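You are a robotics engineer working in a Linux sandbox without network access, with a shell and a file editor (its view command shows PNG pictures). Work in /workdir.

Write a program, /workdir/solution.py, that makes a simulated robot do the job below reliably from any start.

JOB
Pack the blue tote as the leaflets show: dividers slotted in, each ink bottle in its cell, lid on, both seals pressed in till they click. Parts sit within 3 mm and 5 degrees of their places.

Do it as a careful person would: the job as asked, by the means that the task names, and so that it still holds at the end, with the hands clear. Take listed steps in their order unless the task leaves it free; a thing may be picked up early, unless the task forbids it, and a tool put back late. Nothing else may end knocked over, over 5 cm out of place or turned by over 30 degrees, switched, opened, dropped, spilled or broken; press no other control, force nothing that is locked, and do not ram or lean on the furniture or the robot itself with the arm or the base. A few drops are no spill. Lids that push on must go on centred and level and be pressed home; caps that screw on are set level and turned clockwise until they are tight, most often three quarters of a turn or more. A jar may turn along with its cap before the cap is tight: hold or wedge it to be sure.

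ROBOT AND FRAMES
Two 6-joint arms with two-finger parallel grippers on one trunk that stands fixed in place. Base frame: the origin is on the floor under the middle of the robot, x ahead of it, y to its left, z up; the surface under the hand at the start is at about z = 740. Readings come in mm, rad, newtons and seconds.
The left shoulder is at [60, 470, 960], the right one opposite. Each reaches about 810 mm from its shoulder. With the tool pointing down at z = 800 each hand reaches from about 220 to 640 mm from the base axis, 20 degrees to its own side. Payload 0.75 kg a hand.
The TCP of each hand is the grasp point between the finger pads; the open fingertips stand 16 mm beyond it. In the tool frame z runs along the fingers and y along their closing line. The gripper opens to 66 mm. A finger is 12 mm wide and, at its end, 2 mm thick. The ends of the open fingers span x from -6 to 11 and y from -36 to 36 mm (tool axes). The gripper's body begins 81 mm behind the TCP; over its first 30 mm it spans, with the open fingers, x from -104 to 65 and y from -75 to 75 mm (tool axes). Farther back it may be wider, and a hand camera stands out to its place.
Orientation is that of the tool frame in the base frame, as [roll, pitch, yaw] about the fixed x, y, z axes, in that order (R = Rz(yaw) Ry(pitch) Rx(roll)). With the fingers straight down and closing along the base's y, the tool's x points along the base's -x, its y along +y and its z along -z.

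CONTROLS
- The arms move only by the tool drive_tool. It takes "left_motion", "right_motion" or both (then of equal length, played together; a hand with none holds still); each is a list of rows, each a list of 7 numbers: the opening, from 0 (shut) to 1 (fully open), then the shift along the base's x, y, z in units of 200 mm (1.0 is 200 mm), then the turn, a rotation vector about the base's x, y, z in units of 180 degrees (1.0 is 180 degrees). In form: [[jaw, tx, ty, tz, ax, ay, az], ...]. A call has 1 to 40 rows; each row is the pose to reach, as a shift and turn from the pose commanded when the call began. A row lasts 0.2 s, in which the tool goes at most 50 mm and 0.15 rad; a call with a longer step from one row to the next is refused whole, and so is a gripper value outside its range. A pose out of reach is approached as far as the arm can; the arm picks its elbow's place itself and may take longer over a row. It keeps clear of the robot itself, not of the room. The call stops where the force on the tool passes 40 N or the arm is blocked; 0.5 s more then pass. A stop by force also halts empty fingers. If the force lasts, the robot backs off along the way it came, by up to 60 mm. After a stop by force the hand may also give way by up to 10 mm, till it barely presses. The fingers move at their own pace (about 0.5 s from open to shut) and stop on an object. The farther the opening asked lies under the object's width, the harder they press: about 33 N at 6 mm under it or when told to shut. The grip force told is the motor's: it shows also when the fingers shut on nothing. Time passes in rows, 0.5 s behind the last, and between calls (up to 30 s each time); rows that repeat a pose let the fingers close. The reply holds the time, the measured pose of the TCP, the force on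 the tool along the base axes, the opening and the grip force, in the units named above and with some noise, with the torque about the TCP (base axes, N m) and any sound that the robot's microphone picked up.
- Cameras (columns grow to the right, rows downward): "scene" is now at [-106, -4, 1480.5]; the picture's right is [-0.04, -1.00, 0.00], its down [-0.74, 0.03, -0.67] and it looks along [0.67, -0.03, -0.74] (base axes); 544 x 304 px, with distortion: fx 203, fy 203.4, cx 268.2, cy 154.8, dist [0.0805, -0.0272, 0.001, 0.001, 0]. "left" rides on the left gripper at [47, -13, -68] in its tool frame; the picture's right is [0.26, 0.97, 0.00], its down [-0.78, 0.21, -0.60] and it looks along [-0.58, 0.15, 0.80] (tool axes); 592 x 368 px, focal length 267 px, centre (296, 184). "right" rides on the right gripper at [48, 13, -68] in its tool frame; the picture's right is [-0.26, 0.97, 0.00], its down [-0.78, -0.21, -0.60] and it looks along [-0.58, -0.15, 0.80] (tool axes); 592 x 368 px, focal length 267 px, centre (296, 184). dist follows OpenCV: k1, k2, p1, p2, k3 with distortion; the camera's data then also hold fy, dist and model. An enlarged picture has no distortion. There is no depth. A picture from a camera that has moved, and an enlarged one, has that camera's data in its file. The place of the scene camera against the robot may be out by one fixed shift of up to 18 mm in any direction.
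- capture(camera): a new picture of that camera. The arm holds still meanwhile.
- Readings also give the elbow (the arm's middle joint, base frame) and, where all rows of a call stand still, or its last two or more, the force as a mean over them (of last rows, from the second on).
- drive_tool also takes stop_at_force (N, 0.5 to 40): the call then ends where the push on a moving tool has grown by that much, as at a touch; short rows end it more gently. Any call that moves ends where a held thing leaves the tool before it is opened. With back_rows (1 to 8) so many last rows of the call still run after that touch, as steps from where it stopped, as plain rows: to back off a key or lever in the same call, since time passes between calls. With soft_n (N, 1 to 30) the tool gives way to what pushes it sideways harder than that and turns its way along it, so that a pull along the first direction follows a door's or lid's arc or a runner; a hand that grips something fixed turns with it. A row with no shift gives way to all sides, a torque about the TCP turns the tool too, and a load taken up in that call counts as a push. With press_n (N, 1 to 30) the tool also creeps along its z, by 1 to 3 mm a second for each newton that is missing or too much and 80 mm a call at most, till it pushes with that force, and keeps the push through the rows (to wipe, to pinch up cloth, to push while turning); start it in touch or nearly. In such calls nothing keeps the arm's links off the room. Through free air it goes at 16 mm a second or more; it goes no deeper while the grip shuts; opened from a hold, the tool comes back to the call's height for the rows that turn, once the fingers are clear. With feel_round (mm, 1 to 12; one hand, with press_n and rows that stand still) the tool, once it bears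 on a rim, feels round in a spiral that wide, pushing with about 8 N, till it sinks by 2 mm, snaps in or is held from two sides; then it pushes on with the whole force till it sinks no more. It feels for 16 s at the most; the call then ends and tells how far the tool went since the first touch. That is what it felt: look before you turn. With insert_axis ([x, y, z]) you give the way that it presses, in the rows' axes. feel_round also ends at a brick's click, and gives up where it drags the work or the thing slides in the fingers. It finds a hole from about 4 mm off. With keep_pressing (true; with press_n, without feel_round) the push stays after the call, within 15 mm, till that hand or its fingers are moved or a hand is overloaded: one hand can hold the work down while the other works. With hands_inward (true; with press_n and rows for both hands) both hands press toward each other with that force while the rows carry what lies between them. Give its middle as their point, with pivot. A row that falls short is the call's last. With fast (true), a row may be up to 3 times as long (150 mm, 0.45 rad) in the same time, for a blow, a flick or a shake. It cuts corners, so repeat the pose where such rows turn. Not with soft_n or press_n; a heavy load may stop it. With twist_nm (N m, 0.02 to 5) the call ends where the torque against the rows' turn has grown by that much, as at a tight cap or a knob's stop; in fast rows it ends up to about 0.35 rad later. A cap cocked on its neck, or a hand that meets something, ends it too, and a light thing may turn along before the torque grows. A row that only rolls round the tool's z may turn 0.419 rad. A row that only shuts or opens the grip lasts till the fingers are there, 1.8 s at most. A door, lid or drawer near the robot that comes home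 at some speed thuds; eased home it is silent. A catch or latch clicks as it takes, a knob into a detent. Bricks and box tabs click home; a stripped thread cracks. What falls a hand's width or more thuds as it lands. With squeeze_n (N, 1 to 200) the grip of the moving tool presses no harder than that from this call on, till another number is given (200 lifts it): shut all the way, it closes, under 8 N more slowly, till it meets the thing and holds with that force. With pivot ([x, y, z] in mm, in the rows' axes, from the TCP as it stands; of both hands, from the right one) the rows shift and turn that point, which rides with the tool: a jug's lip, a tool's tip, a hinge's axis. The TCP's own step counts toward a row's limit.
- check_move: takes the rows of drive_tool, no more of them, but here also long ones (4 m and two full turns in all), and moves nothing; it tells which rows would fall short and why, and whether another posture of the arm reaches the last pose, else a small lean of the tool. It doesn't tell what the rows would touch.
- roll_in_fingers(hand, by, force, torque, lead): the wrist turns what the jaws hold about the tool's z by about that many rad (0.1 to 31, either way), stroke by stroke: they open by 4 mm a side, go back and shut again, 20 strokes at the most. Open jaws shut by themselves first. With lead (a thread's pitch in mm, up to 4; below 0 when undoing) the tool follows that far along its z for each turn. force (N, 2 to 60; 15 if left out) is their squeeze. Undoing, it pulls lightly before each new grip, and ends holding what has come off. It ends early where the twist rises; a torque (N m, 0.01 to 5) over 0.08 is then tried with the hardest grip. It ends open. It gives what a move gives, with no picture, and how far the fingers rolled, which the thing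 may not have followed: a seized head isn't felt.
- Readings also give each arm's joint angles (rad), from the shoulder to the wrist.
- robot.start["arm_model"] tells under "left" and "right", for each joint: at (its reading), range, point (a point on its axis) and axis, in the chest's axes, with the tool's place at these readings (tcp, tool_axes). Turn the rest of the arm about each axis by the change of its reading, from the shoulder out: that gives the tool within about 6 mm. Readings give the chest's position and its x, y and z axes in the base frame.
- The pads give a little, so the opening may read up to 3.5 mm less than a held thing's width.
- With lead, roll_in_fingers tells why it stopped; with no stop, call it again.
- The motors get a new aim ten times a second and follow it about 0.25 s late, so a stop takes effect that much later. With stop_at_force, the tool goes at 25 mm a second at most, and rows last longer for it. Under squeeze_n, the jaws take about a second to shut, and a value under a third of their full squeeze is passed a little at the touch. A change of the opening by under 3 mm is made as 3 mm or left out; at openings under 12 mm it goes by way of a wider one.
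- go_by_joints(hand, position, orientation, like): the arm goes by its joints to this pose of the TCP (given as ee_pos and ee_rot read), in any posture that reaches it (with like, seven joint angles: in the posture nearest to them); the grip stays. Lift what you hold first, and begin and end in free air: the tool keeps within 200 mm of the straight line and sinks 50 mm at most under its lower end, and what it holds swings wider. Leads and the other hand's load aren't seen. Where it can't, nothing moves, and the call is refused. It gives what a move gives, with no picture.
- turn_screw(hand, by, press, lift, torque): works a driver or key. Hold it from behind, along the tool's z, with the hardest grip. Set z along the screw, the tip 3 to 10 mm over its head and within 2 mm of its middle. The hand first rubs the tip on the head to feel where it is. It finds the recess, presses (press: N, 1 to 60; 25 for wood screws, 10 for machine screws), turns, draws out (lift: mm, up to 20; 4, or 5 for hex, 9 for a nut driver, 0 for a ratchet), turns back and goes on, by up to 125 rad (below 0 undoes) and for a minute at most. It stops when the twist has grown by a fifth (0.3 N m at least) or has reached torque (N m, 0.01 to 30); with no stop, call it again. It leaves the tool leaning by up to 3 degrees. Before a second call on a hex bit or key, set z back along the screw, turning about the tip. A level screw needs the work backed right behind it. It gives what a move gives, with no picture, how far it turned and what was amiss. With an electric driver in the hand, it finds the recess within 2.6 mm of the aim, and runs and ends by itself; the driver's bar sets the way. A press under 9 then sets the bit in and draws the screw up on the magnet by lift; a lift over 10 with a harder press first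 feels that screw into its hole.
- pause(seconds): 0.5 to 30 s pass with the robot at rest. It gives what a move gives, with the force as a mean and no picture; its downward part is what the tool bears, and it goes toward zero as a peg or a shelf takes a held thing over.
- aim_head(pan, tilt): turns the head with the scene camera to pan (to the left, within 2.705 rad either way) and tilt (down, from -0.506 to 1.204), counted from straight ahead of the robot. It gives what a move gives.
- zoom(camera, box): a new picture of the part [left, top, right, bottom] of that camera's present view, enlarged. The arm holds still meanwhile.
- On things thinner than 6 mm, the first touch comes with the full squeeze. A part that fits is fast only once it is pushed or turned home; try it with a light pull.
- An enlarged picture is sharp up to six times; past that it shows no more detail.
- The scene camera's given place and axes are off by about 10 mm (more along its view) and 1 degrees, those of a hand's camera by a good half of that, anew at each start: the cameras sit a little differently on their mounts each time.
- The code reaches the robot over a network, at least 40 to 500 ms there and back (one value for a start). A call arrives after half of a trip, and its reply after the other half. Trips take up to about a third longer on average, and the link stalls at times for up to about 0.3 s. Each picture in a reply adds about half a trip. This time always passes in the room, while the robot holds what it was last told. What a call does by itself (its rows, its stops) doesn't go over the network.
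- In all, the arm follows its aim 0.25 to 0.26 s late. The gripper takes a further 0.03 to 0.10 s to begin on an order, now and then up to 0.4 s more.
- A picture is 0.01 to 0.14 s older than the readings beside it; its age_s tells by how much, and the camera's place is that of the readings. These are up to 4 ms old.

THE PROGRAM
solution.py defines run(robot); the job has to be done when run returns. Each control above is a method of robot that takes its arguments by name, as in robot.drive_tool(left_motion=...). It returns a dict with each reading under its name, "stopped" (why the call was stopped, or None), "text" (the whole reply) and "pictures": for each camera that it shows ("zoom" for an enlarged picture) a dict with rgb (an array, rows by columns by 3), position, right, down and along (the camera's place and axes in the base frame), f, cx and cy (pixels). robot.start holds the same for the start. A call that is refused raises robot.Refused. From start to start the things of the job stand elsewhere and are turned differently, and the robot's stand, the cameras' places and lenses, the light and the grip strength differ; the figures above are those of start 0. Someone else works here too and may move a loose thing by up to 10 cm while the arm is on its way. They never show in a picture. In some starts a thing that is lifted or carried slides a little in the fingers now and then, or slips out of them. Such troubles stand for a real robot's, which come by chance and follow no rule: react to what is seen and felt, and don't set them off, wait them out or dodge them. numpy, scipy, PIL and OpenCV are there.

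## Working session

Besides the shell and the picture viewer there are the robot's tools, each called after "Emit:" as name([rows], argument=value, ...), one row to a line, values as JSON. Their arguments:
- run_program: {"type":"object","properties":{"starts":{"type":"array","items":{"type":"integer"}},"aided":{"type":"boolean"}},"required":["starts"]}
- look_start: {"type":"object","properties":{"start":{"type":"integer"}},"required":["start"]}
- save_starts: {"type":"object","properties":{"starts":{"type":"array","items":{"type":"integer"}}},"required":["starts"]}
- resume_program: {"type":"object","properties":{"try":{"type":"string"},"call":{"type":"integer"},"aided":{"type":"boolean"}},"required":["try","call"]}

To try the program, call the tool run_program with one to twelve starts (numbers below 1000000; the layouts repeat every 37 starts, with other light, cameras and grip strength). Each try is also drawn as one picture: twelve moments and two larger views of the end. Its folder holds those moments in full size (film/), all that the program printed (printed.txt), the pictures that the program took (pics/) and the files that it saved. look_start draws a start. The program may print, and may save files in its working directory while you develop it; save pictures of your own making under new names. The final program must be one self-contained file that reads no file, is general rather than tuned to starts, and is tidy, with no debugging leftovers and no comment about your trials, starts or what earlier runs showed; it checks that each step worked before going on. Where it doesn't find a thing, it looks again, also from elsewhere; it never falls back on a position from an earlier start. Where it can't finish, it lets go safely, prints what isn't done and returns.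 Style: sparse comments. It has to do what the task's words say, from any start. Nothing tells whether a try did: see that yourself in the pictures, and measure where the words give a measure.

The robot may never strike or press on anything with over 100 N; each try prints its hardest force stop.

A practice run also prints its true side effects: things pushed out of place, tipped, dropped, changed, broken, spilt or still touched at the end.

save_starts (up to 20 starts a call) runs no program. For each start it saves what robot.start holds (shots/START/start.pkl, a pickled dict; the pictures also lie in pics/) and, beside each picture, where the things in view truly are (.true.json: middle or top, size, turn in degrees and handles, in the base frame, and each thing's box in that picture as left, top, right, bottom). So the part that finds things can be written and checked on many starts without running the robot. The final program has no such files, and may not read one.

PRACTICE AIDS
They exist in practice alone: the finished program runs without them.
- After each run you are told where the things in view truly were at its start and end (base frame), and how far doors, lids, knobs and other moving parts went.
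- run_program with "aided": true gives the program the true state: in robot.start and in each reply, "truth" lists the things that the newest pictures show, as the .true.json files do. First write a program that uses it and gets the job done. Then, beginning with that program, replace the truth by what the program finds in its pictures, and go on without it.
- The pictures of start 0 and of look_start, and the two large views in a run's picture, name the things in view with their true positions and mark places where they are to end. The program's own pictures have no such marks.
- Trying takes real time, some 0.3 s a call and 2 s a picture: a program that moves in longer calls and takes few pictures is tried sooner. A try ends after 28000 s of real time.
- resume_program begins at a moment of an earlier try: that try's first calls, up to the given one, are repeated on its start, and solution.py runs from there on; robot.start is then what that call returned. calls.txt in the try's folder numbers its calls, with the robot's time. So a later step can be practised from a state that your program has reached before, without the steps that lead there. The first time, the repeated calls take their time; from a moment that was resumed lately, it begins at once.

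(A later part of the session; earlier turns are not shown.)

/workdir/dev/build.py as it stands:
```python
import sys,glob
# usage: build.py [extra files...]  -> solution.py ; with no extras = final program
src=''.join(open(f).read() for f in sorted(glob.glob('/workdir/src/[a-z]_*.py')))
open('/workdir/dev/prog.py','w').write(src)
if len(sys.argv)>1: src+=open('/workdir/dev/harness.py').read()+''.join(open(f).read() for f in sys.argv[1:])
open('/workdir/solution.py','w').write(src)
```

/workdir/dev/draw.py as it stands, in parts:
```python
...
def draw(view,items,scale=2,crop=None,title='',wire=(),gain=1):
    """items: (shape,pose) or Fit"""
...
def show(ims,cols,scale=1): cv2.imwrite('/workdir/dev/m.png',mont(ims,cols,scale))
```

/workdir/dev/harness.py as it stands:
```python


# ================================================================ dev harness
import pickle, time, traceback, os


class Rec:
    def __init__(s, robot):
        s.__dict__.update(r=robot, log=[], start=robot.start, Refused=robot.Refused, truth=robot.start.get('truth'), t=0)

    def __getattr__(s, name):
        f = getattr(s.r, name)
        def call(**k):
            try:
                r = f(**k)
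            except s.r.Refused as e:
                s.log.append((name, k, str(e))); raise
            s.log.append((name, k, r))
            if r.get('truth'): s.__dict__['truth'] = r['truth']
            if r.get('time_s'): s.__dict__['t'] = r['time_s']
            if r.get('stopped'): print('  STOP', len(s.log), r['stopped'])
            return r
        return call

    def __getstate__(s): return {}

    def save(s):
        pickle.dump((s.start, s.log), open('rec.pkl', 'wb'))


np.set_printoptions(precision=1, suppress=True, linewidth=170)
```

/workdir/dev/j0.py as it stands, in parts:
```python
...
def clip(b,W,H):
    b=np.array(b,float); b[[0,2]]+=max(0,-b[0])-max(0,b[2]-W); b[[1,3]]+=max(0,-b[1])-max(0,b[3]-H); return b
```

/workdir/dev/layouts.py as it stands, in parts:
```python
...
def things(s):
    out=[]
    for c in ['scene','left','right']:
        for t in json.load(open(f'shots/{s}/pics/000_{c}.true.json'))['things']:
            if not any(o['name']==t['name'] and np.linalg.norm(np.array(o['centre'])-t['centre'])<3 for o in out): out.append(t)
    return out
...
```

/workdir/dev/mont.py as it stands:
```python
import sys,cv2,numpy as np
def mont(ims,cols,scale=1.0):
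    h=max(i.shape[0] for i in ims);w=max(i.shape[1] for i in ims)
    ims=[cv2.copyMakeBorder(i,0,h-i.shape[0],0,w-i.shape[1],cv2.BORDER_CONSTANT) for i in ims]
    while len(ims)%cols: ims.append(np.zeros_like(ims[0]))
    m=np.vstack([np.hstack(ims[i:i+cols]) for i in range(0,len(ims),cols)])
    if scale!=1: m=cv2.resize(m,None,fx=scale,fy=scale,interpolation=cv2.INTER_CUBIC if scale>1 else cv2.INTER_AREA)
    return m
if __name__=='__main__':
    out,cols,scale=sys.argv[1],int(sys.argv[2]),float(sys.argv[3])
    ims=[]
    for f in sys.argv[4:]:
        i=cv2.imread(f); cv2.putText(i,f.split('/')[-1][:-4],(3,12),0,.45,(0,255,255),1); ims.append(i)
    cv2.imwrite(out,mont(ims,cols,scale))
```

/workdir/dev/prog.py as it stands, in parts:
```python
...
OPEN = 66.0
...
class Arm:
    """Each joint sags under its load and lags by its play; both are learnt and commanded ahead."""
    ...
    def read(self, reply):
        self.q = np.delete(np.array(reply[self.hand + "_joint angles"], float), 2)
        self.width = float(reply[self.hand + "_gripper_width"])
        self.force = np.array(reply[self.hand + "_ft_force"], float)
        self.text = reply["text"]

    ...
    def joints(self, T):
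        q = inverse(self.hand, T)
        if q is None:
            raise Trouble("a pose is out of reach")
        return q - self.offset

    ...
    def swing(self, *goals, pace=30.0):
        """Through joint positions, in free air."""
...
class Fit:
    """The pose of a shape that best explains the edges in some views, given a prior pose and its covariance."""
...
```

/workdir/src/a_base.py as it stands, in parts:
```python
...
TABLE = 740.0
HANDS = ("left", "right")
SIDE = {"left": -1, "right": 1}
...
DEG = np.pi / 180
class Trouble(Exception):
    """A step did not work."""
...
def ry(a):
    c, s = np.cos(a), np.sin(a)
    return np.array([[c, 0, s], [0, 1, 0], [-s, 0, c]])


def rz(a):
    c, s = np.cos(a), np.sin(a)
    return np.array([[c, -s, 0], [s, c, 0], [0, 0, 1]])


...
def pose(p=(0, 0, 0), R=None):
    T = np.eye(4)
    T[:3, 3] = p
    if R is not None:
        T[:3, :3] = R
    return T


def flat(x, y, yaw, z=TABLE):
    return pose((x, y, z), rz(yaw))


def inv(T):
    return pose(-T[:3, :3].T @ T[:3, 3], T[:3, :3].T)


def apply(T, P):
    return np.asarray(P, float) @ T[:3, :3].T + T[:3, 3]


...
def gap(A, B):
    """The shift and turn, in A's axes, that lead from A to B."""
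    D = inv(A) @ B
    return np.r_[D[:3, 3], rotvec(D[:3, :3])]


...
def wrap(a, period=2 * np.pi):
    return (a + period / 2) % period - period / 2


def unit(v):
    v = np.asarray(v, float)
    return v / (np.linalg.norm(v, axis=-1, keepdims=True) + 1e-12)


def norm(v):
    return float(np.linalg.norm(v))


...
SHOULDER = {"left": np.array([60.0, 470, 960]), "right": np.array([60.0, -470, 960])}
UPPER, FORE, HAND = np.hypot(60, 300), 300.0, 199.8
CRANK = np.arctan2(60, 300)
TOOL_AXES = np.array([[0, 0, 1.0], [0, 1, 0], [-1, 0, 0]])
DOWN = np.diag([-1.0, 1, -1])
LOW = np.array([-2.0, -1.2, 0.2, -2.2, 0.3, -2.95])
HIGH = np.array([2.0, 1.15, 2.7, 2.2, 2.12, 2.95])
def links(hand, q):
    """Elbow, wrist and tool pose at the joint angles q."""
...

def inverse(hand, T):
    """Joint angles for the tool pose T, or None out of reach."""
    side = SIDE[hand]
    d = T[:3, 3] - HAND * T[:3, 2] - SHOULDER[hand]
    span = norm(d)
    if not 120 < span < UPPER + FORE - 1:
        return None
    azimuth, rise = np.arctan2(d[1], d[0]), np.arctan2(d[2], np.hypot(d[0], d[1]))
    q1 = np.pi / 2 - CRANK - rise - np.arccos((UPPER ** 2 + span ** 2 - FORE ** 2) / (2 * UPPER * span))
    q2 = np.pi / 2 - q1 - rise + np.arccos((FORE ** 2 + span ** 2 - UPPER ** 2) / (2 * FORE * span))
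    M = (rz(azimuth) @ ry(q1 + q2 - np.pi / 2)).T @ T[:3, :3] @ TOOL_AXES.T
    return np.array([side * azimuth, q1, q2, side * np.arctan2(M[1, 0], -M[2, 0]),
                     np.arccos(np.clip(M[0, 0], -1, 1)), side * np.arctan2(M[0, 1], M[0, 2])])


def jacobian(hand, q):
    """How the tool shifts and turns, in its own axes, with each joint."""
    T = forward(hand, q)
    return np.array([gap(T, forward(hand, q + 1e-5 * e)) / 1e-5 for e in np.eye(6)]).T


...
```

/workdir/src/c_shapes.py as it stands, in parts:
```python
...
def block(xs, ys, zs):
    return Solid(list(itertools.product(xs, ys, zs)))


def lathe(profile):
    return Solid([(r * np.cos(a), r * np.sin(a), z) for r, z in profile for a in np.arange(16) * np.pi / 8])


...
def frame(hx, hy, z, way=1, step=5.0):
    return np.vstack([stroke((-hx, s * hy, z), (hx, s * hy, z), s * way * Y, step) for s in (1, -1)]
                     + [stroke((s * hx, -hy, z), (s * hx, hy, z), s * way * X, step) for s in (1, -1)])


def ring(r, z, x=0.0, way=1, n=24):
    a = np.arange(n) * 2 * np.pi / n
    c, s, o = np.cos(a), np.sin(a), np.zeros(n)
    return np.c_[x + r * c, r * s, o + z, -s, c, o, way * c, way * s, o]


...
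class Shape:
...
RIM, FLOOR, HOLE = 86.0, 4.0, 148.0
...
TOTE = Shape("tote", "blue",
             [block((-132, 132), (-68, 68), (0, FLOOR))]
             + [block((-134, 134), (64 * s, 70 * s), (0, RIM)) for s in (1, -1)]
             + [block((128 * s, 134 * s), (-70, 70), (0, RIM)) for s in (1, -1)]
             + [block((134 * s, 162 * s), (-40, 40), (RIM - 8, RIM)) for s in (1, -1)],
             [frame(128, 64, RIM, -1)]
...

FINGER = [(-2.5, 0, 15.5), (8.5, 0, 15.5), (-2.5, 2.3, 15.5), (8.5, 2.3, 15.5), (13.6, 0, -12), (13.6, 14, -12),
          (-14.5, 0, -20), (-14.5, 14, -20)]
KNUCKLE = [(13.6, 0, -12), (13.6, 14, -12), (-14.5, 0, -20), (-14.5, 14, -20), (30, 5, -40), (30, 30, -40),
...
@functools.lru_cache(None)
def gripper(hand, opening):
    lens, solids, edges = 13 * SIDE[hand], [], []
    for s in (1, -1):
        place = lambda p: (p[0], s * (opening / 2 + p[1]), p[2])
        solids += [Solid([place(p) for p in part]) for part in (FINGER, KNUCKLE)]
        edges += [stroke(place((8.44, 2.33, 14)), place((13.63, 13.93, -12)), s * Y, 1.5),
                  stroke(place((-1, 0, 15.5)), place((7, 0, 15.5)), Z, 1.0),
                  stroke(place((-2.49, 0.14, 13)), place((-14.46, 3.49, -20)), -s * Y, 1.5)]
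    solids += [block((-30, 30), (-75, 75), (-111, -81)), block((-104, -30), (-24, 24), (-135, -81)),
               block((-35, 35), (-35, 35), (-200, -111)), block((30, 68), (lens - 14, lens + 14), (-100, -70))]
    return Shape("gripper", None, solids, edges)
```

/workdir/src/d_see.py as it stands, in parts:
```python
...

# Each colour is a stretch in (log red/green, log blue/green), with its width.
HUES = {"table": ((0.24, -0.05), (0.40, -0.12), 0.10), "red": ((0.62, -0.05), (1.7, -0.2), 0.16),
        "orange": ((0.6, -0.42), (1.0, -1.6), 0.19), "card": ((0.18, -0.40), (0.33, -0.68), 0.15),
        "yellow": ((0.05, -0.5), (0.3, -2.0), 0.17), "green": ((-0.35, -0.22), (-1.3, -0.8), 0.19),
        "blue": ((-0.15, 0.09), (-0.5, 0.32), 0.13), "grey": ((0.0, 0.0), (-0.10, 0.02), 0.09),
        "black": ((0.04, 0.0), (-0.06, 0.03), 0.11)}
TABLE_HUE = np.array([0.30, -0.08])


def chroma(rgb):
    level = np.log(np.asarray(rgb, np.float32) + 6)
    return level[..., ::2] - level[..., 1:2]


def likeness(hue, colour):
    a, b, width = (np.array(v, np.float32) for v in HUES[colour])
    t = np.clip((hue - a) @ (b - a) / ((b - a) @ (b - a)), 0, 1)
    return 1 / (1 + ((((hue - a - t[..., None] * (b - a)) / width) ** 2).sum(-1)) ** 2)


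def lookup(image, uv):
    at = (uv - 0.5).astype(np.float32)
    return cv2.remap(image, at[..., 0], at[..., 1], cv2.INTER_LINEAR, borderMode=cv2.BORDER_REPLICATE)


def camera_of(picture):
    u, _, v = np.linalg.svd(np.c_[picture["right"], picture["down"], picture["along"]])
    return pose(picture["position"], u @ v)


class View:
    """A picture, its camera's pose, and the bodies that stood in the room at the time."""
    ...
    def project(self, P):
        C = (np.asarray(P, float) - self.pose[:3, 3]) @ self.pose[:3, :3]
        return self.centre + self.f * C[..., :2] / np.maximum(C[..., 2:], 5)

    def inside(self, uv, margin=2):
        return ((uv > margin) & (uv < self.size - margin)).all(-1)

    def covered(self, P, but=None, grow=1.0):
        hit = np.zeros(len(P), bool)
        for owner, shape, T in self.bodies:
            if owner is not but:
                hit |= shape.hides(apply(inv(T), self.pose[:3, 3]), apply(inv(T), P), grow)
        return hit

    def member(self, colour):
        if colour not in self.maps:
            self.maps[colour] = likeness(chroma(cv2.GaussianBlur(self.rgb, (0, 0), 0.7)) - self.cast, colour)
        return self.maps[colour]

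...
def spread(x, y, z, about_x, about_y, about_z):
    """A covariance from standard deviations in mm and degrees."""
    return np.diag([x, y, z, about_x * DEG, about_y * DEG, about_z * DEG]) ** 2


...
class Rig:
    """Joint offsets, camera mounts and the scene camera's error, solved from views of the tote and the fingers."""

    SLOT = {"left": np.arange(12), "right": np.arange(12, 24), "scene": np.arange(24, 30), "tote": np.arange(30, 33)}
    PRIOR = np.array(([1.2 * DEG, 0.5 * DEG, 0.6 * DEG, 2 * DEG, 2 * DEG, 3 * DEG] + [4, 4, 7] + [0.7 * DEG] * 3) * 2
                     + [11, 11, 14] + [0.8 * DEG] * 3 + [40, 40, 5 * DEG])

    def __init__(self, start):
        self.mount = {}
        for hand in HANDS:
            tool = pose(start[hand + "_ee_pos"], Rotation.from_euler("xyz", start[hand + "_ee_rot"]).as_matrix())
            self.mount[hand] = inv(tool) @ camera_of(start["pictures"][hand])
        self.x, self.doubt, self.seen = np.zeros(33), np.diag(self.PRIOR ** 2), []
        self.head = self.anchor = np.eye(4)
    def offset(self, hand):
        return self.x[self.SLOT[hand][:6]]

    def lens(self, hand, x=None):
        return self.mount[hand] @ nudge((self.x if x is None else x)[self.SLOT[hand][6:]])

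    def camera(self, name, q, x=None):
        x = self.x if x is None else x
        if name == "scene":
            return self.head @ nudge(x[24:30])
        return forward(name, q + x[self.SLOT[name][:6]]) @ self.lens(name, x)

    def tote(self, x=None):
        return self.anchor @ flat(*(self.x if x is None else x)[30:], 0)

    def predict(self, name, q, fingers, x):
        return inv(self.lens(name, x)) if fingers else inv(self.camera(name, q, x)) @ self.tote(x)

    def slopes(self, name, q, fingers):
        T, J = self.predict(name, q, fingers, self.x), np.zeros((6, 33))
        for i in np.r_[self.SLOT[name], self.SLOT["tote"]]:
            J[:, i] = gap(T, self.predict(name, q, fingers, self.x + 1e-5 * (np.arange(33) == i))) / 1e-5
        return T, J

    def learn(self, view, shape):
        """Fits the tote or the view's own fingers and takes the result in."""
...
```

```bash
cd /workdir; python - <<'E'
s=open('src/a_base.py').read()
a=s.index('def inverse('); b=s.index('def jacobian')
s=s[:a]+'''def inverses(hand, T):
    """Joint angles for a stack of tool poses, and how far the wrist lies from the shoulder."""
    side = SIDE[hand]
    d = T[:, :3, 3] - HAND * T[:, :3, 2] - SHOULDER[hand]
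    span = np.linalg.norm(d, axis=1)
    r = np.clip(span, 50, UPPER + FORE - 0.1)
    azimuth, rise = np.arctan2(d[:, 1], d[:, 0]), np.arctan2(d[:, 2], np.hypot(d[:, 0], d[:, 1]))
    q1 = np.pi / 2 - CRANK - rise - np.arccos((UPPER ** 2 + r ** 2 - FORE ** 2) / (2 * UPPER * r))
    pitch = np.arccos((FORE ** 2 + r ** 2 - UPPER ** 2) / (2 * FORE * r)) - rise
    M = Rotation.from_euler("ZY", np.c_[azimuth, pitch]).inv().as_matrix() @ T[:, :3, :3] @ TOOL_AXES.T
    return np.c_[side * azimuth, q1, np.pi / 2 - q1 + pitch, side * np.arctan2(M[:, 1, 0], -M[:, 2, 0]),
                 np.arccos(np.clip(M[:, 0, 0], -1, 1)), side * np.arctan2(M[:, 0, 1], M[:, 0, 2])], span


def inverse(hand, T):
    q, span = inverses(hand, T[None])
    return q[0] if span[0] < UPPER + FORE - 1 else None


def strain(hand, T):
    """How badly each pose suits the arm: 0 is at ease, infinite is out of reach."""
    q, span = inverses(hand, T)
    cost = (np.maximum(0, span - 540) / 40) ** 2 + 0.15 * q[:, 3] ** 2 + 0.03 * q[:, 5] ** 2
    return np.where((span < 597) & ((q > LOW) & (q < HIGH)).all(1), cost, np.inf)


def leaning(bearing, tilt, roll=0.0):
    """The tool points down, tilted towards the bearing; unrolled, its camera is underneath."""
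    return rz(bearing) @ ry(-tilt) @ DOWN @ rz(roll)


def bearing_of(hand, p):
    return np.arctan2(p[1] - SHOULDER[hand][1], p[0] - SHOULDER[hand][0])


'''+s[b:]
open('src/a_base.py','w').write(s)
s=open('src/d_see.py').read()
s=s.replace("[11, 11, 14] + [0.8 * DEG] * 3","[13, 13, 20] + [0.9 * DEG] * 3").replace("[4, 4, 7]","[4, 4, 9]")
open('src/d_see.py','w').write(s)
s=open('src/c_shapes.py').read()
s=s.replace('''FINGER = [''','''#SHAPES
FINGER = [''')
s=s.replace("gripper(hand, opening):\n    lens, solids, edges = 13 * SIDE[hand], [], []","gripper(hand, opening, fingers_only=False):\n    lens, solids, edges = 13 * SIDE[hand], [], []")
s=s.replace('''    solids += [block((-30, 30), (-75, 75), (-111, -81)), block((-104, -30), (-24, 24), (-135, -81)),
               block((-35, 35), (-35, 35), (-200, -111)), block((30, 68), (lens - 14, lens + 14), (-100, -70))]
''','''    if not fingers_only:
        solids += [block((-30, 30), (-75, 75), (-111, -81)), block((-104, -30), (-24, 24), (-135, -81)),
                   block((-35, 35), (-35, 35), (-200, -111)), block((30, 68), (lens - 14, lens + 14), (-100, -70))]
''')
s=s.replace('#SHAPES\n','''BODY = [(26, 0), (26, 44), (24, 50), (19, 55), (13, 57)]
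CAP = [(14, 58), (14, 73)]
BOTTLE = {c: Shape(c + " bottle", c, [lathe(BODY), lathe(CAP)], [ring(14, 73), ring(26, 0, n=40)], [BODY, CAP])
          for c in ("green", "yellow", "black", "red")}
HEAD, STEM = [(9, 16), (9, 32)], [(3.2, 2), (3.2, 16)]
SEAL = Shape("seal", "orange", [lathe(HEAD), lathe(STEM)], [ring(9, 16), ring(9, 32)], [HEAD, STEM], 1.5)
LID = Shape("lid", "grey", [block((-162, 162), (-70, 70), (0, 12)), block((-44, 44), (-6.5, 6.5), (12, 34))],
            [frame(162, 70, 12), frame(44, 6.5, 34), ring(4, 12, HOLE, -1, 12), ring(4, 12, -HOLE, -1, 12)])
RACK = Shape("rack", "card", [block((-150, 150), (-50, 50), (0, 8))], [frame(150, 50, 8)])
HOLDER = Shape("holder", "card", [block((-48, 48), (-17, 17), (0, 22))], [frame(48, 17, 22)])
LONG = Shape("long divider", "card", [block((-125, 125), (-2, 2), (0, 52))], [frame(125, 2, 52)])
SHORT = Shape("short divider", "card", [block((-61, 61), (-2, 2), (0, 52))], [frame(61, 2, 52)])

''')
open('src/c_shapes.py','w').write(s)
E
cat > src/e_room.py <<'E'


# ---------------------------------------------------------------- the table and what is on it

MAP_X, MAP_Y = np.arange(200, 760, 2.0), np.arange(-760, 760, 2.0)
MAP = np.stack(np.meshgrid(MAP_X, MAP_Y, [TABLE], indexing="ij"), -1)[:, :, 0]
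ON_TABLE = lambda mm, deg: spread(mm, mm, 0.4, 0.15, 0.15, deg)
FOREARM = Shape("link", None, [block((0, 300), (-35, 35), (-35, 35))], [np.zeros((0, 9))])


class Thing:
    def __init__(self, shape, where):
        self.shape, self.pose, self.name = shape, where, shape.name
        self.hand = self.place = None


class Room:
    """Knows the arms, the cameras and the things, and looks at them."""

    def __init__(self, robot):
        self.robot, self.rig = robot, Rig(robot.start)
        self.arms = {hand: Arm(robot, hand) for hand in HANDS}
        self.things, self.casts, self.tote = [], {}, None
        self.frames = {hand: robot.start["pictures"][hand] for hand in HANDS}

    def rest_joints(self, hand):
        return inverse(hand, pose((300, -500 * SIDE[hand], 1050), leaning(0, 0)))

    def bodies(self, camera):
        found = [(t, t.shape, t.pose) for t in self.things]
        for hand, arm in self.arms.items():
            elbow, wrist, T = links(hand, arm.q + arm.offset)
            found.append((hand, gripper(hand, round(arm.width), hand == camera), T))
            if hand != camera:
                along = unit(wrist - elbow)
                across = unit(np.cross(Z, along))
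                found.append((hand, FOREARM, pose(elbow, np.c_[along, across, np.cross(along, across)])))
        return found

    def snap(self, camera, points=None):
        """A picture; with points, an enlarged one that holds them."""
        whole = self.frames[camera]
        size = np.array(whole["rgb"].shape[1::-1])
        if points is None:
            picture = self.robot.capture(camera=camera)["pictures"][camera]
        else:
            C = apply(inv(self.rig.camera(camera, self.arms[camera].q if camera in HANDS else None)), points)
            uv = C[:, :2] / np.maximum(C[:, 2:], 20)
            if whole.get("dist") is not None:
                r2 = (uv ** 2).sum(1, keepdims=True)
                uv = uv * (1 + whole["dist"][0] * r2 + whole["dist"][1] * r2 ** 2)
            uv = uv * whole["f"] + [whole["cx"], whole["cy"]]
            half = size * np.clip(0.55 * (np.ptp(uv, axis=0) / size).max(), 1 / 12, 0.499)
            middle = np.clip((uv.min(0) + uv.max(0)) / 2, half, size - half)
            box = [float(v) for v in np.r_[middle - half, middle + half]]
            picture = self.robot.zoom(camera=camera, box=box)["pictures"]["zoom"]
        q = inverse(camera, camera_of(picture) @ inv(self.rig.mount[camera])) if camera in HANDS else None
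        view = View(picture, camera, self.arms[camera].q if camera in HANDS and q is None else q)
        view.pose, view.bodies = self.rig.camera(camera, view.q), self.bodies(camera)
        self.balance(view)
        return view

    def balance(self, view):
        """The camera's colour cast, told by the bare table."""
        casts = self.casts.setdefault(view.camera, [])
        P = MAP[50:230:6, 150:610:6].reshape(-1, 3)
        P = P[view.inside(view.project(P))]
        P = P[~view.covered(P, grow=8)]
        if len(P) > 150 and len(casts) < 9:
            hue = chroma(lookup(cv2.blur(view.rgb, (3, 3)), view.project(P)[None])[0])
            middle = np.median(hue, 0)
            for _ in range(3):
                middle = np.median(hue[np.argsort(np.linalg.norm(hue - middle, axis=1))[:len(hue) // 2]], 0)
            casts.append(middle - TABLE_HUE)
        if casts:
            view.cast = np.median(casts, 0).astype(np.float32)

    def overview(self):
        return [self.snap("scene", [(x, y + 330 * s, TABLE + 30) for x in (260, 700) for y in (-330, 300)]) for s in (1, -1)]

    @staticmethod
    def plan_view(views, colour, height):
        """How much each map cell, taken at this height, shows the colour."""
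        total, count = np.zeros((2,) + MAP.shape[:2], np.float32)
        for view in views:
            uv = view.project(MAP + height * Z)
            total += lookup(view.member(colour), uv) * view.inside(uv)
            count += view.inside(uv)
        return total / np.maximum(count, 1)

    def spots(self, views, colour, height, half, round_=False, most=4):
        """Likely places (x, y, yaw) of a patch of this colour and half size."""
        shown = self.plan_view(views, colour, height)
        n = int(norm(half) / 2) + 12
        grid = 2.0 * np.stack(np.mgrid[-n:n + 1, -n:n + 1], -1)
        yaws, scores = [0.0] if round_ else np.arange(30) * np.pi / 30, []
        for yaw in yaws:
            local = np.abs(grid @ rz(yaw)[:2, :2])
            out = np.linalg.norm(local, axis=2) - half[0] if round_ else (local - half).max(2)
            core, halo = out < 0, (out > 8) & (out < 20)
            scores.append(cv2.filter2D(shown, -1, (core / core.sum() - 0.8 * halo / halo.sum()).astype(np.float32)))
        scores = np.array(scores)
        best, found = scores.max(0), []
        best[np.min([np.linalg.norm(MAP - s, axis=2) for s in SHOULDER.values()], 0) > 830] = 0
        while len(found) < most and best.max() > 0.15:
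            i, j = np.unravel_index(best.argmax(), best.shape)
            found.append((MAP_X[i], MAP_Y[j], yaws[scores[:, i, j].argmax()]))
            best[np.linalg.norm(MAP - MAP[i, j], axis=2) < max(22, 1.5 * min(half))] = 0
        return found

    def begin(self):
        for hand, arm in self.arms.items():
            arm.home(self.rest_joints(hand))
        self.robot.aim_head(pan=0.0, tilt=0.85)
        self.frames["scene"] = self.robot.capture(camera="scene")["pictures"]["scene"]
        self.rig.head = camera_of(self.frames["scene"])
        for x, y, yaw in self.spots(self.overview(), "blue", 55, (140, 80), most=2):
            self.rig.anchor = flat(x, y, wrap(yaw - np.pi / 2, np.pi) + np.pi / 2)
            if self.rig.learn(self.snap("scene", apply(self.rig.anchor, TOTE.corners * 1.3)), TOTE):
                self.tote = Thing(TOTE, self.rig.tote())
                return
        raise Trouble("the tote is not to be seen")

    def lookout(self, hand, target, bearing, tilt, roll, distance):
        """The tool pose that has the target in the open part of the hand camera's picture."""
        R = leaning(bearing, tilt, roll)
        return pose(target - R @ apply(self.rig.lens(hand), distance * unit([0, -0.33, 1])), R)

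    def calibrate(self, hand):
        arm, rig, rng = self.arms[hand], self.rig, np.random.default_rng(1)
        target, home = apply(rig.tote(), RIM * Z), bearing_of(hand, rig.tote()[:3, 3])
        T = np.array([self.lookout(hand, target, home + b, t, r, d)
                      for b, t, r, d in rng.uniform((-1, 0, -1.7, 270), (1, 1.1, 1.7, 430), (500, 4))])
        T = T[(strain(hand, T) < 2.2) & (T[:, 2, 3] > TABLE + 200) & (T[:, 1, 3] * SIDE[hand] < 120)][:60]
        choices = [(q, rig.slopes(hand, q, False)[1]) for q in inverses(hand, T)[0]]
        noise, views = spread(0.5, 0.5, 0.6, 0.15, 0.12, 0.08), []
        while choices and len(views) < 7:
            worth = [np.linalg.slogdet(J @ rig.doubt @ J.T + noise)[1] - 0.5 * np.abs(q - arm.q).max() for q, J in choices]
            arm.jaw = OPEN if len(views) < 4 else 44
            arm.swing(choices.pop(int(np.argmax(worth)))[0], pace=40)
            view = self.snap(hand)
            if rig.learn(view, TOTE):
                views.append((view, round(arm.width)))
        fingers = 0
        for view, width in views:
            view.pose = rig.camera(hand, view.q)
            fingers += rig.learn(view, gripper(hand, width))
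        if len(views) < 5 or fingers < 2:
            raise Trouble(f"the {hand} arm could not be calibrated")
        arm.jaw = OPEN
        arm.swing(self.rest_joints(hand), pace=40)
        for name, each in self.arms.items():
            each.offset = rig.offset(name)
        self.tote.pose = rig.tote()
E
cat > dev/x_close.py <<'E'
def run(robot):
    R=Rec(robot); V=[]
    try:
        room=Room(R); room.begin()
        for h in HANDS: room.calibrate(h)
        rig=room.rig; print(np.array([(lambda m:m@i@m)(gap(rig.predict(*k,rig.x),T)) for k,T,i in rig.seen]).round(0), R.t)
        room.things.append(room.tote)
        for v in room.overview(): V.append(('over',v))
        tr={}
        for n,k,r in R.log:
            for t in r.get('truth') or []: tr[(t['name'],tuple(t['centre']))]=t
        tr=list(tr.values())
        def get(n): return [np.array(t['centre']) for t in tr if n in t['name']]
        def cube(c,r): return c+np.array(list(itertools.product((-r,r),repeat=3)))
        def close(h,tag,c,r,dist,specs):
            a=room.arms[h]
            for b,t in specs:
                T=room.lookout(h,c,bearing_of(h,c)+b,t,0,dist)
                if strain(h,T[None])[0]>3 or apply(T,gripper(h,66).corners)[:,2].min()<850: continue
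                a.swing(a.joints(T),pace=40); V.append((tag,room.snap(h,cube(c,r))))
        for c in ('green','yellow','black','red'):
            p=min(get(c),key=lambda p:-norm(p-SHOULDER['left'])); V.append((c,room.snap('scene',cube(p,40)))); close('left',c,p,30,330,[(0,1.0),(0,.3)][:1+(c in('red','black'))])
        p=get('long')[0]; V.append(('rack',room.snap('scene',cube(p-[36,0,10],80)))); close('left','rack',p-[36,0,10],70,330,[(0,.9),(.5,.8),(0,0)])
        room.arms['left'].swing(room.rest_joints('left'),pace=40)
        p=get('lid')[0]; V.append(('lid',room.snap('scene',cube(p,90)))); close('right','lid',p,90,330,[(0,.9),(.8,.7),(-.8,.7),(0,0)])
        for p in get('seal'): V.append(('seal',room.snap('scene',cube(p,20)))); close('right','seal',p,16,230,[(0,0),(0,.6)])
        p=get('tote')[0]; close('right','tote',p,60,300,[(0,.1),(0,.5),(.5,.5),(0,1.0)])
        pickle.dump((V,tr,rig.x,rig.tote(),room.casts),open('out.pkl','wb'))
    except Exception: traceback.print_exc()
    R.save()
E
cat >> dev/harness.py <<'E'
import types, sys
_m = types.ModuleType('prog'); _m.__dict__.update(globals()); sys.modules['prog'] = _m
for _c in list(globals().values()):
    if isinstance(_c, type) and _c.__module__ == __name__: _c.__module__ = 'prog'
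E
python dev/build.py dev/x_close.py; cat > dev/t.py <<'E'
from draw import *
import time
ims=[]
for f,C,tr,m,S in pickle.load(open('dev/colstat.pkl','rb')):
    L=pickle.load(open(f,'rb')); room=Room.__new__(Room); room.casts={}; V=[]
    for p in L[1:3]:
        v=View(p,'scene'); v.pose=C; room.balance(v); V.append(v)
    t0=time.time(); out=[]
    def chk(name,sp):
        T=[t for t in tr if name in t['name']]
        return name[:3]+':'+','.join('%d'%min(np.hypot(*(np.array(s[:2])-t['centre'][:2])) for t in T) for s in sp) if T else ''
    out.append(chk('blue',room.spots(V,'blue',55,(140,80),most=2)))
    out.append(chk('lid',room.spots(V,'grey',12,(162,70),most=2)))
    for c in('red','green','yellow','black'): out.append(chk(c,room.spots(V,c,52,(20,20),True)))
    out.append(chk('seal',room.spots(V,'orange',10,(8,8),True)))
    out.append(chk('long',room.spots(V,'card',25,(150,60),most=1)))
    print(f[9:17],V[0].cast,*out,round(time.time()-t0,1))
E
python dev/t.py
```

```text
start39/ [-0.09  0.06] blu:22,123 lid:3,107 red:21,17,17,21 gre:9,14,15,87 yel:17,22,13,16 bla:1,10,631,710 sea:5,7,15 lon:37 1.7
start42/ [ 0.04 -0.01] blu:19,354 lid:3,109 red:19,14,16,12 gre:10,18,11,19 yel:17,21,11,13 bla:1,5,808,712 sea:5,9,13 lon:36 1.8
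start46/ [-0.02 -0.04] blu:36,96 lid:6,1286 red:7,10,26,24 gre:2,2,28,28 yel:5,17,13,609 bla:3,623,772,678 sea:5,10,13,434 lon:37 1.7
start47/ [-0.02  0.02] blu:22,113 lid:7,1358 red:10,14,16,20 gre:2,6,24,327 yel:7,16,14,23 bla:3,3,608,700 sea:8,14,15,231 lon:36 1.7
start48/ [-0.04  0.04] blu:29,90 lid:7,111 red:14,17,13,17 gre:4,37,13,34 yel:12,23,18,7 bla:4,717,807,691 sea:4,10,11,441 lon:38 1.7
start50/ [ 0.02 -0.  ] blu:23,128 lid:7,1353 red:7,12,18,23 gre:5,9,21,25 yel:12,10,18,19 bla:3,678,584,695 sea:5 lon:37 1.7
start52/ [ 0.11 -0.03] blu:23,107 lid:5,110 red:6,16,254,198 gre:10,7,19,23 yel:13,14,324,287 bla:3,16,426,335 sea:8,271,301,469 lon:37 1.7
start61/ [0.02 0.  ] blu:26,374 lid:0,148 red:17,12,18,12 gre:15,16,14,15 yel:7,20,11,37 bla:1,9,47,571 sea:8,10,11,13 lon:36 1.7
start65/ [-0.1   0.12] blu:19,128 lid:5,1351 red:17,6,13,35 gre:1,5,24,31 yel:9,18,12,21 bla:2,4,575,610 sea:8 lon:37 1.7
start67/ [-0.04 -0.04] blu:23,385 lid:3,103 red:11,17,21,18 gre:5,13,17,24 yel:16,14,13,15 bla:3,7,579,483 sea:12,10,10,12 lon:34 1.7
start71/ [ 0.03 -0.03] blu:350,22 lid:5,1299 red:19,17,18,15 gre:4,12,18,34 yel:8,21,17,499 bla:8,2,494,596 sea:5,8,14 lon:38 1.7
start73/ [0.06 0.07] blu:23,449 lid:6,100 red:21,15,16,15 gre:12,19,17,14 yel:16,17,17,312 bla:2,7,1090,733 sea:5,4,21 lon:38 1.7
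```

```bash
cd /workdir; cat > dev/t.py <<'E'
from draw import *
ims=[]
for f,C,tr,m,S in [pickle.load(open('dev/colstat.pkl','rb'))[i] for i in (0,10,9)]:
    L=pickle.load(open(f,'rb')); room=Room.__new__(Room); room.casts={}; V=[]
    for p in L[1:3]:
        v=View(p,'scene'); v.pose=C; room.balance(v); V.append(v)
    v=V[0]; ims.append(v.rgb[:,:,::-1].astype(np.uint8))
    ims.append((255*np.dstack([v.member('blue'),v.member('green')+v.member('yellow'),v.member('red')+v.member('yellow')]).clip(0,1)).astype(np.uint8))
    ims.append((255*np.dstack([v.member('black'),v.member('card'),v.member('orange')+.3*v.member('table')]).clip(0,1)).astype(np.uint8))
show(ims,3)
E
python dev/t.py
```

```text
(no output)
```

View /workdir/dev/m.png

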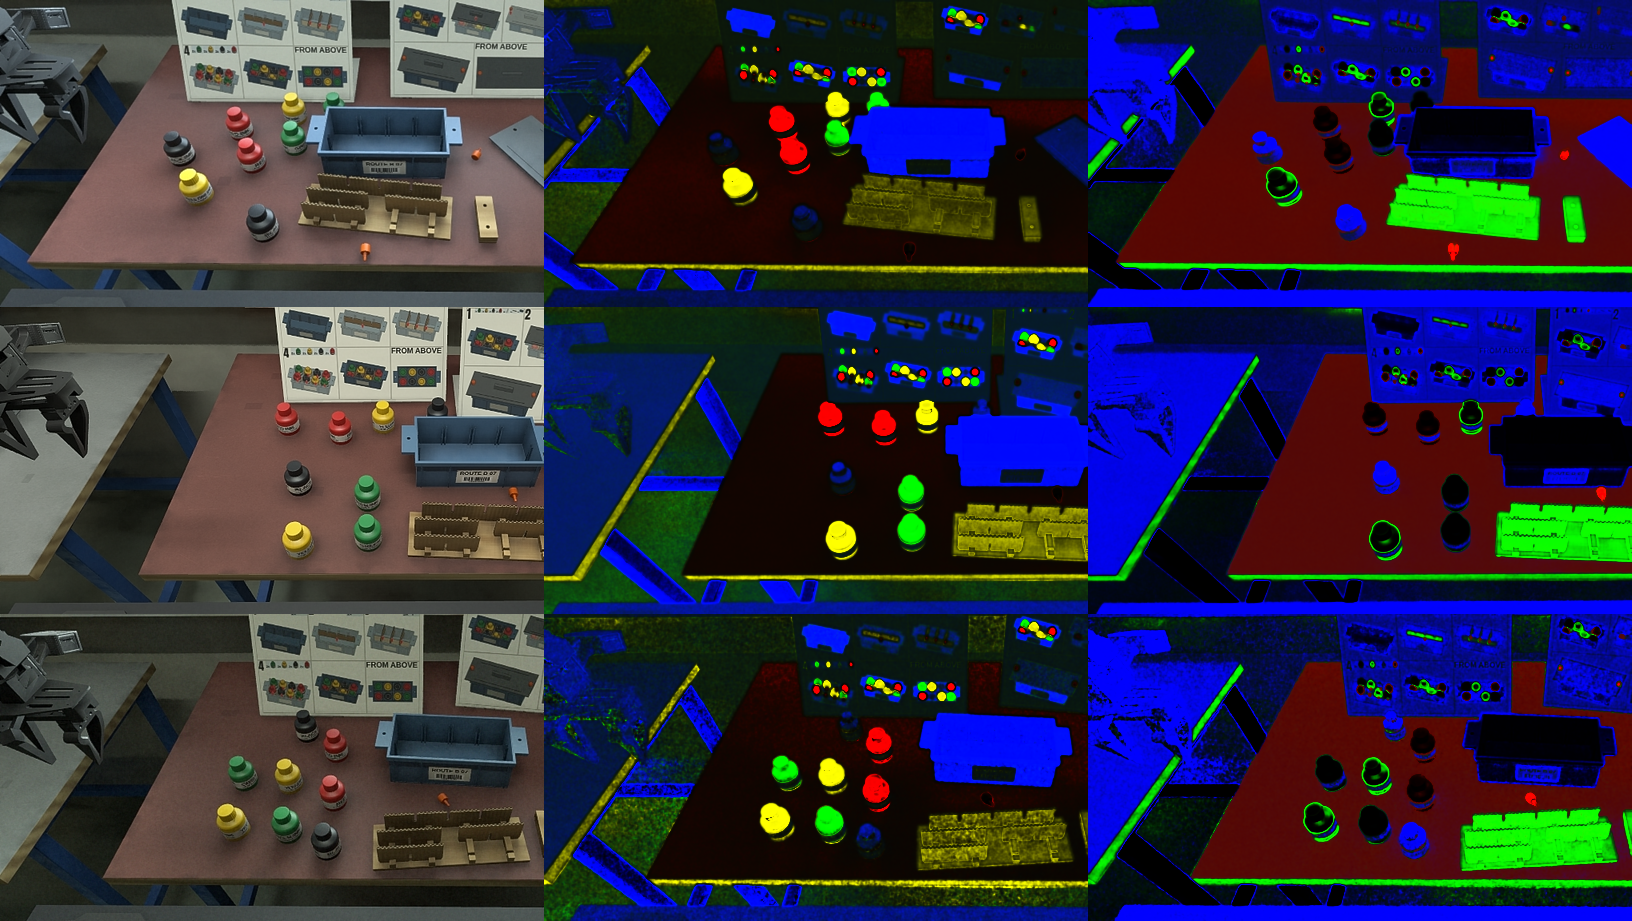

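```bash
cd /workdir; python - <<'E'
s=open('src/d_see.py').read()
a=s.index('# Each colour'); b=s.index('def lookup')
s=s[:a]+'''# Each colour is a stretch in (log red/green, log blue/green), with its width.
HUES = {"table": ((0.24, -0.05), (0.40, -0.12), 0.10), "red": ((0.62, -0.05), (1.7, -0.2), 0.16),
        "orange": ((0.6, -0.42), (1.0, -1.6), 0.19), "card": ((0.18, -0.40), (0.33, -0.68), 0.15),
        "yellow": ((0.05, -0.5), (0.3, -2.0), 0.17), "green": ((-0.35, -0.22), (-1.3, -0.8), 0.19),
        "blue": ((-0.15, 0.09), (-0.5, 0.32), 0.13), "grey": ((0.02, 0.0), (-0.08, 0.02), 0.11)}
TABLE_HUE = np.array([0.30, -0.08])


def chroma(rgb):
    level = np.log(np.asarray(rgb, np.float32) + 6)
    return level[..., ::2] - level[..., 1:2]


def hue_charts():
    """For each colour, how well each hue fits it, on a grid of 0.01 from -3 on."""
    hue, like = np.stack(np.meshgrid(*[np.arange(-3, 3, 0.01)] * 2), -1), {}
    for colour, (a, b, width) in HUES.items():
        along = np.subtract(b, a)
        t = np.clip((hue - a) @ along / (along @ along), 0, 1)
        like[colour] = 1 / (1 + (((hue - a - t[..., None] * along) / width) ** 2).sum(-1) ** 2)
    best = np.max(list(like.values()), 0)
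    return {colour: (v * v / best).astype(np.float32) for colour, v in like.items()}


CHARTS = hue_charts()


'''+s[b:]
s=s.replace('''            self.maps[colour] = likeness(chroma(cv2.GaussianBlur(self.rgb, (0, 0), 0.7)) - self.cast, colour)
''','''            rgb = cv2.GaussianBlur(self.rgb, (0, 0), 0.7)
            like = lookup(CHARTS["grey" if colour == "black" else colour], (chroma(rgb) - self.cast + 3) * 100)
            if colour == "black":
                like /= 1 + (rgb[..., 1] / (1.6 * np.median(rgb[..., 1]))) ** 8
            self.maps[colour] = like
''')
open('src/d_see.py','w').write(s)
s=open('src/e_room.py').read()
s=s.replace("n = int(norm(half) / 2) + 12","n = int(norm(half) / 2) + 22").replace("(out > 8) & (out < 20)","(out > 14) & (out < 32)").replace("0.8 * halo","0.6 * halo").replace("max(22, 1.5 * min(half))","max(22, 1.6 * min(half))")
s=s.replace('"blue", 55, (140, 80)','"blue", 50, (135, 100)')
open('src/e_room.py','w').write(s)
E
python dev/build.py dev/x_close.py; cat > dev/t.py <<'E'
from draw import *
import time
ims=[]
for f,C,tr,m,S in pickle.load(open('dev/colstat.pkl','rb')):
    L=pickle.load(open(f,'rb')); room=Room.__new__(Room); room.casts={}; V=[]
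    for p in L[1:3]:
        v=View(p,'scene'); v.pose=C; room.balance(v); V.append(v)
    t0=time.time(); out=[]
    def chk(name,sp):
        T=[t for t in tr if name in t['name']]
        return name[:3]+':'+','.join('%d'%min(np.hypot(*(np.array(s[:2])-t['centre'][:2])) for t in T) for s in sp) if T else ''
    out.append(chk('blue',room.spots(V,'blue',50,(135,100),most=2)))
    out.append(chk('lid',room.spots(V,'grey',12,(162,70),most=2)))
    for c in('red','green','yellow','black'): out.append(chk(c,room.spots(V,c,52,(26,26),True)))
    out.append(chk('seal',room.spots(V,'orange',10,(11,11),True)))
    out.append(chk('long',room.spots(V,'card',25,(150,60),most=1)))
    print(f[9:17],*out,round(time.time()-t0,1))
E
python dev/t.py
```

```text
start39/ blu:10,154 lid:3,113 red:6,2,35,45 gre:5,9,97,36 yel:5,5,125,36 bla:7,560,262,8 sea:7,7,15 lon:37 1.7
start42/ blu:7,355 lid:3,300 red:7,2,48,43 gre:4,7,34,212 yel:7,18,23,49 bla:9,7,659,825 sea:5,4,17 lon:36 1.6
start46/ blu:8,167 lid:5,1283 red:9,11 gre:2,2 yel:5,5,36,46 bla:597,541,797,670 sea:7,7,15,16 lon:36 1.6
start47/ blu:8,154 lid:7,1357 red:2,3,45,44 gre:2,1,327,39 yel:1,6,204,36 bla:3,516,5,443 sea:8,14,26 lon:32 1.6
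start48/ blu:17,144 lid:6,107 red:5,0,41,41 gre:1,6,36,41 yel:3,11,31,864 bla:301,505,300,464 sea:4,6,16,445 lon:39 1.6
start50/ blu:6,157 lid:7,1349 red:5,4,45,46 gre:2,3,251,38 yel:4,4,946,37 bla:475,3,548,5 sea:5,17 lon:35 1.6
start52/ blu:6,158 lid:6,1255 red:8,6,252,195 gre:2,1,366,386 yel:13,12,324,295 bla:6,1,298,457 sea:10,12,270,304 lon:37 1.6
start61/ blu:8,156 lid:0,142 red:5,6,47,47 gre:6,7,35,47 yel:8,9,32,50 bla:11,481,7,556 sea:8,8,13,14 lon:36 1.7
start65/ blu:3,157 lid:5,1351 red:9,10,33,51 gre:3,3,38 yel:8,12,34,49 bla:576,385,895,611 sea:7 lon:37 1.7
start67/ blu:10,151 lid:3,124 red:1,1,194,43 gre:5,6,417,35 yel:5,3,337,45 bla:4,3,978,438 sea:12,11,10,10 lon:32 1.6
start71/ blu:8,354 lid:8,1295 red:5,5,48,36 gre:6,4,820,429 yel:4,7,49,35 bla:8,2,298,416 sea:6,7,15,16 lon:35 1.6
start73/ blu:5,445 lid:6,106 red:2,2,43,39 gre:5,7,170,34 yel:7,7,312,34 bla:5,5,789,668 sea:7,4,15 lon:34 1.6
```

Emit:
run_program(starts=[40,43], aided=true)

```text
start 40: the program ran to its end; ended at 229 s after 128 calls; force stops 0; side effects: none; picture: runs/016_start40/film.png
truly, at the start (base frame, mm): blue tote middle [483.0, 61.0, 783.0], turned -93.0 degrees; long divider middle [354.0, 44.0, 774.0], turned -93.0 degrees; short divider middle [322.0, 124.0, 774.0], turned -93.0 degrees; short divider middle [315.0, -32.0, 774.0], turned -93.0 degrees; short divider middle [286.0, 126.0, 774.0], turned -93.0 degrees; red ink bottle middle [303.0, 257.0, 776.0], turned -96.0 degrees; black ink bottle middle [445.0, 382.0, 776.0], turned -103.0 degrees; yellow ink bottle middle [632.0, 202.0, 776.0], turned 176.0 degrees; green ink bottle middle [318.0, 463.0, 776.0], turned 171.0 degrees; green ink bottle middle [476.0, 493.0, 776.0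], turned 122.0 degrees; yellow ink bottle middle [537.0, 272.0, 776.0], turned 96.0 degrees; black ink bottle middle [574.0, 351.0, 776.0], turned -75.0 degrees; red ink bottle middle [565.0, 503.0, 776.0], turned -18.0 degrees; grey tote lid middle [449.0, -331.0, 757.0], turned 2.0 degrees; orange seal middle [513.0, -147.0, 749.0], turned -47.0 degrees; orange seal middle [435.0, -190.0, 749.0], turned 122.0 degrees
truly, at the end (base frame, mm): blue tote middle [483.0, 61.0, 783.0], turned -93.0 degrees; long divider middle [354.0, 44.0, 774.0], turned -93.0 degrees; short divider middle [322.0, 124.0, 774.0], turned -93.0 degrees; short divider middle [315.0, -32.0, 774.0], turned -93.0 degrees; short divider middle [286.0, 126.0, 774.0], turned -93.0 degrees; red ink bottle middle [303.0, 257.0, 776.0], turned -96.0 degrees; black ink bottle middle [445.0, 382.0, 776.0], turned -103.0 degrees; yellow ink bottle middle [632.0, 202.0, 776.0], turned 176.0 degrees; green ink bottle middle [318.0, 463.0, 776.0], turned 171.0 degrees; green ink bottle middle [476.0, 493.0, 776.0], turned 122.0 degrees; yellow ink bottle middle [537.0, 272.0, 776.0], turned 96.0 degrees; black ink bottle middle [574.0, 351.0, 776.0], turned -75.0 degrees; red ink bottle middle [565.0, 503.0, 776.0], turned -18.0 degrees; grey tote lid middle [449.0, -331.0, 757.0], turned 2.0 degrees; orange seal middle [513.0, -147.0, 749.0], turned -47.0 degrees; orange seal middle [435.0, -190.0, 749.0], turned 122.0 degrees
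Traceback (most recent call last):
  File "solution.py", line 889, in run
    for h in HANDS: room.calibrate(h)
                    ~~~~~~~~~~~~~~^^^
  File "solution.py", line 844, in calibrate
    raise Trouble(f"the {hand} arm could not be calibrated")
prog.Trouble: the left arm could not be calibrated

start 43: the program ran to its end; ended at 207 s after 128 calls; force stops 0; side effects: none; picture: runs/016_start43/film.png
truly, at the start (base frame, mm): blue tote middle [528.0, -9.0, 783.0], turned 91.0 degrees; long divider middle [355.0, -8.0, 774.0], turned -92.0 degrees; short divider middle [322.0, 72.0, 774.0], turned -92.0 degrees; short divider middle [315.0, -84.0, 774.0], turned -92.0 degrees; short divider middle [286.0, 73.0, 774.0], turned -92.0 degrees; red ink bottle middle [592.0, 207.0, 776.0], turned -50.0 degrees; black ink bottle middle [422.0, 235.0, 776.0], turned 96.0 degrees; yellow ink bottle middle [510.0, 196.0, 776.0], turned -90.0 degrees; green ink bottle middle [597.0, 303.0, 776.0], turned -153.0 degrees; green ink bottle middle [595.0, 399.0, 776.0], turned 83.0 degrees; yellow ink bottle middle [503.0, 443.0, 776.0], turned -77.0 degrees; black ink bottle middle [340.0, 217.0, 776.0], turned -90.0 degrees; red ink bottle middle [367.0, 316.0, 776.0], turned -66.0 degrees; grey tote lid middle [444.0, -360.0, 757.0], turned 177.0 degrees; orange seal middle [430.0, -249.0, 749.0], turned 25.0 degrees; orange seal middle [517.0, -226.0, 749.0], turned -173.0 degrees
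truly, at the end (base frame, mm): blue tote middle [528.0, -9.0, 783.0], turned 91.0 degrees; long divider middle [355.0, -8.0, 774.0], turned -92.0 degrees; short divider middle [322.0, 72.0, 774.0], turned -92.0 degrees; short divider middle [315.0, -84.0, 774.0], turned -92.0 degrees; short divider middle [286.0, 73.0, 774.0], turned -92.0 degrees; red ink bottle middle [592.0, 207.0, 776.0], turned -50.0 degrees; black ink bottle middle [422.0, 235.0, 776.0], turned 96.0 degrees; yellow ink bottle middle [510.0, 196.0, 776.0], turned -90.0 degrees; green ink bottle middle [597.0, 303.0, 776.0], turned -153.0 degrees; green ink bottle middle [595.0, 399.0, 776.0], turned 83.0 degrees; yellow ink bottle middle [503.0, 443.0, 776.0], turned -77.0 degrees; black ink bottle middle [340.0, 217.0, 776.0], turned -90.0 degrees; red ink bottle middle [367.0, 316.0, 776.0], turned -66.0 degrees; grey tote lid middle [444.0, -360.0, 757.0], turned 177.0 degrees; orange seal middle [430.0, -249.0, 749.0], turned 25.0 degrees; orange seal middle [517.0, -226.0, 749.0], turned -173.0 degrees
Traceback (most recent call last):
  File "solution.py", line 889, in run
    for h in HANDS: room.calibrate(h)
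                    ~~~~~~~~~~~~~~^^^
  File "solution.py", line 844, in calibrate
    raise Trouble(f"the {hand} arm could not be calibrated")
prog.Trouble: the left arm could not be calibrated
```

```bash
cd /workdir; cat >> dev/draw.py <<'E'
class End(BaseException): pass
class Replay:
    class Refused(Exception): pass
    def __init__(s,run,upto=10**9):
        s.start,s.log=pickle.load(open(glob.glob(f'/workdir/runs/{run}*/rec.pkl')[0],'rb')); s.i=0; s.upto=upto
    def __getattr__(s,name):
        if name.startswith('__'): raise AttributeError(name)
        def call(**k):
            if s.i>=min(s.upto,len(s.log)) or s.log[s.i][0]!=name: raise End(s.i,name)
            r=s.log[s.i][2]; s.i+=1
            if isinstance(r,str): raise s.Refused(r)
            return r
        return call
FITS=[]
_init=Fit.__init__
def _spy(s,shape,prior,*a,**k): _init(s,shape,prior,*a,**k); s.prior=prior; FITS.append(s)
Fit.__init__=_spy
E
cat > dev/t.py <<'E'
from draw import *
R=Replay('016_start40',20); room=Room(R)
try: room.begin(); room.calibrate('left')
except End as e: print(e)
print([(f.count,round(f.share,2)) for f in FITS],room.casts)
show([draw(f.views[0],[f],1) for f in FITS[:3]]+[(255*np.dstack([f.views[0].member('blue')]*3)).astype(np.uint8) for f in FITS[:3]],3)
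E
python dev/t.py
```

```text
(20, 'drive_tool')
[(338, 1.0), (0, 0.0), (117, 0.38), (262, 0.99), (174, 0.59), (0, 0.0), (0, 0.0)] {'scene': [array([-0.06, -0.  ]), array([ 0.01, -0.04]), array([-0.03, -0.03])], 'left': [array([-0.45,  0.16]), array([ 0.1 , -0.11]), array([ 0.08, -0.11]), array([-0.51,  0.2 ]), array([-0.5 ,  0.19]), array([-0.52,  0.21])]}
```

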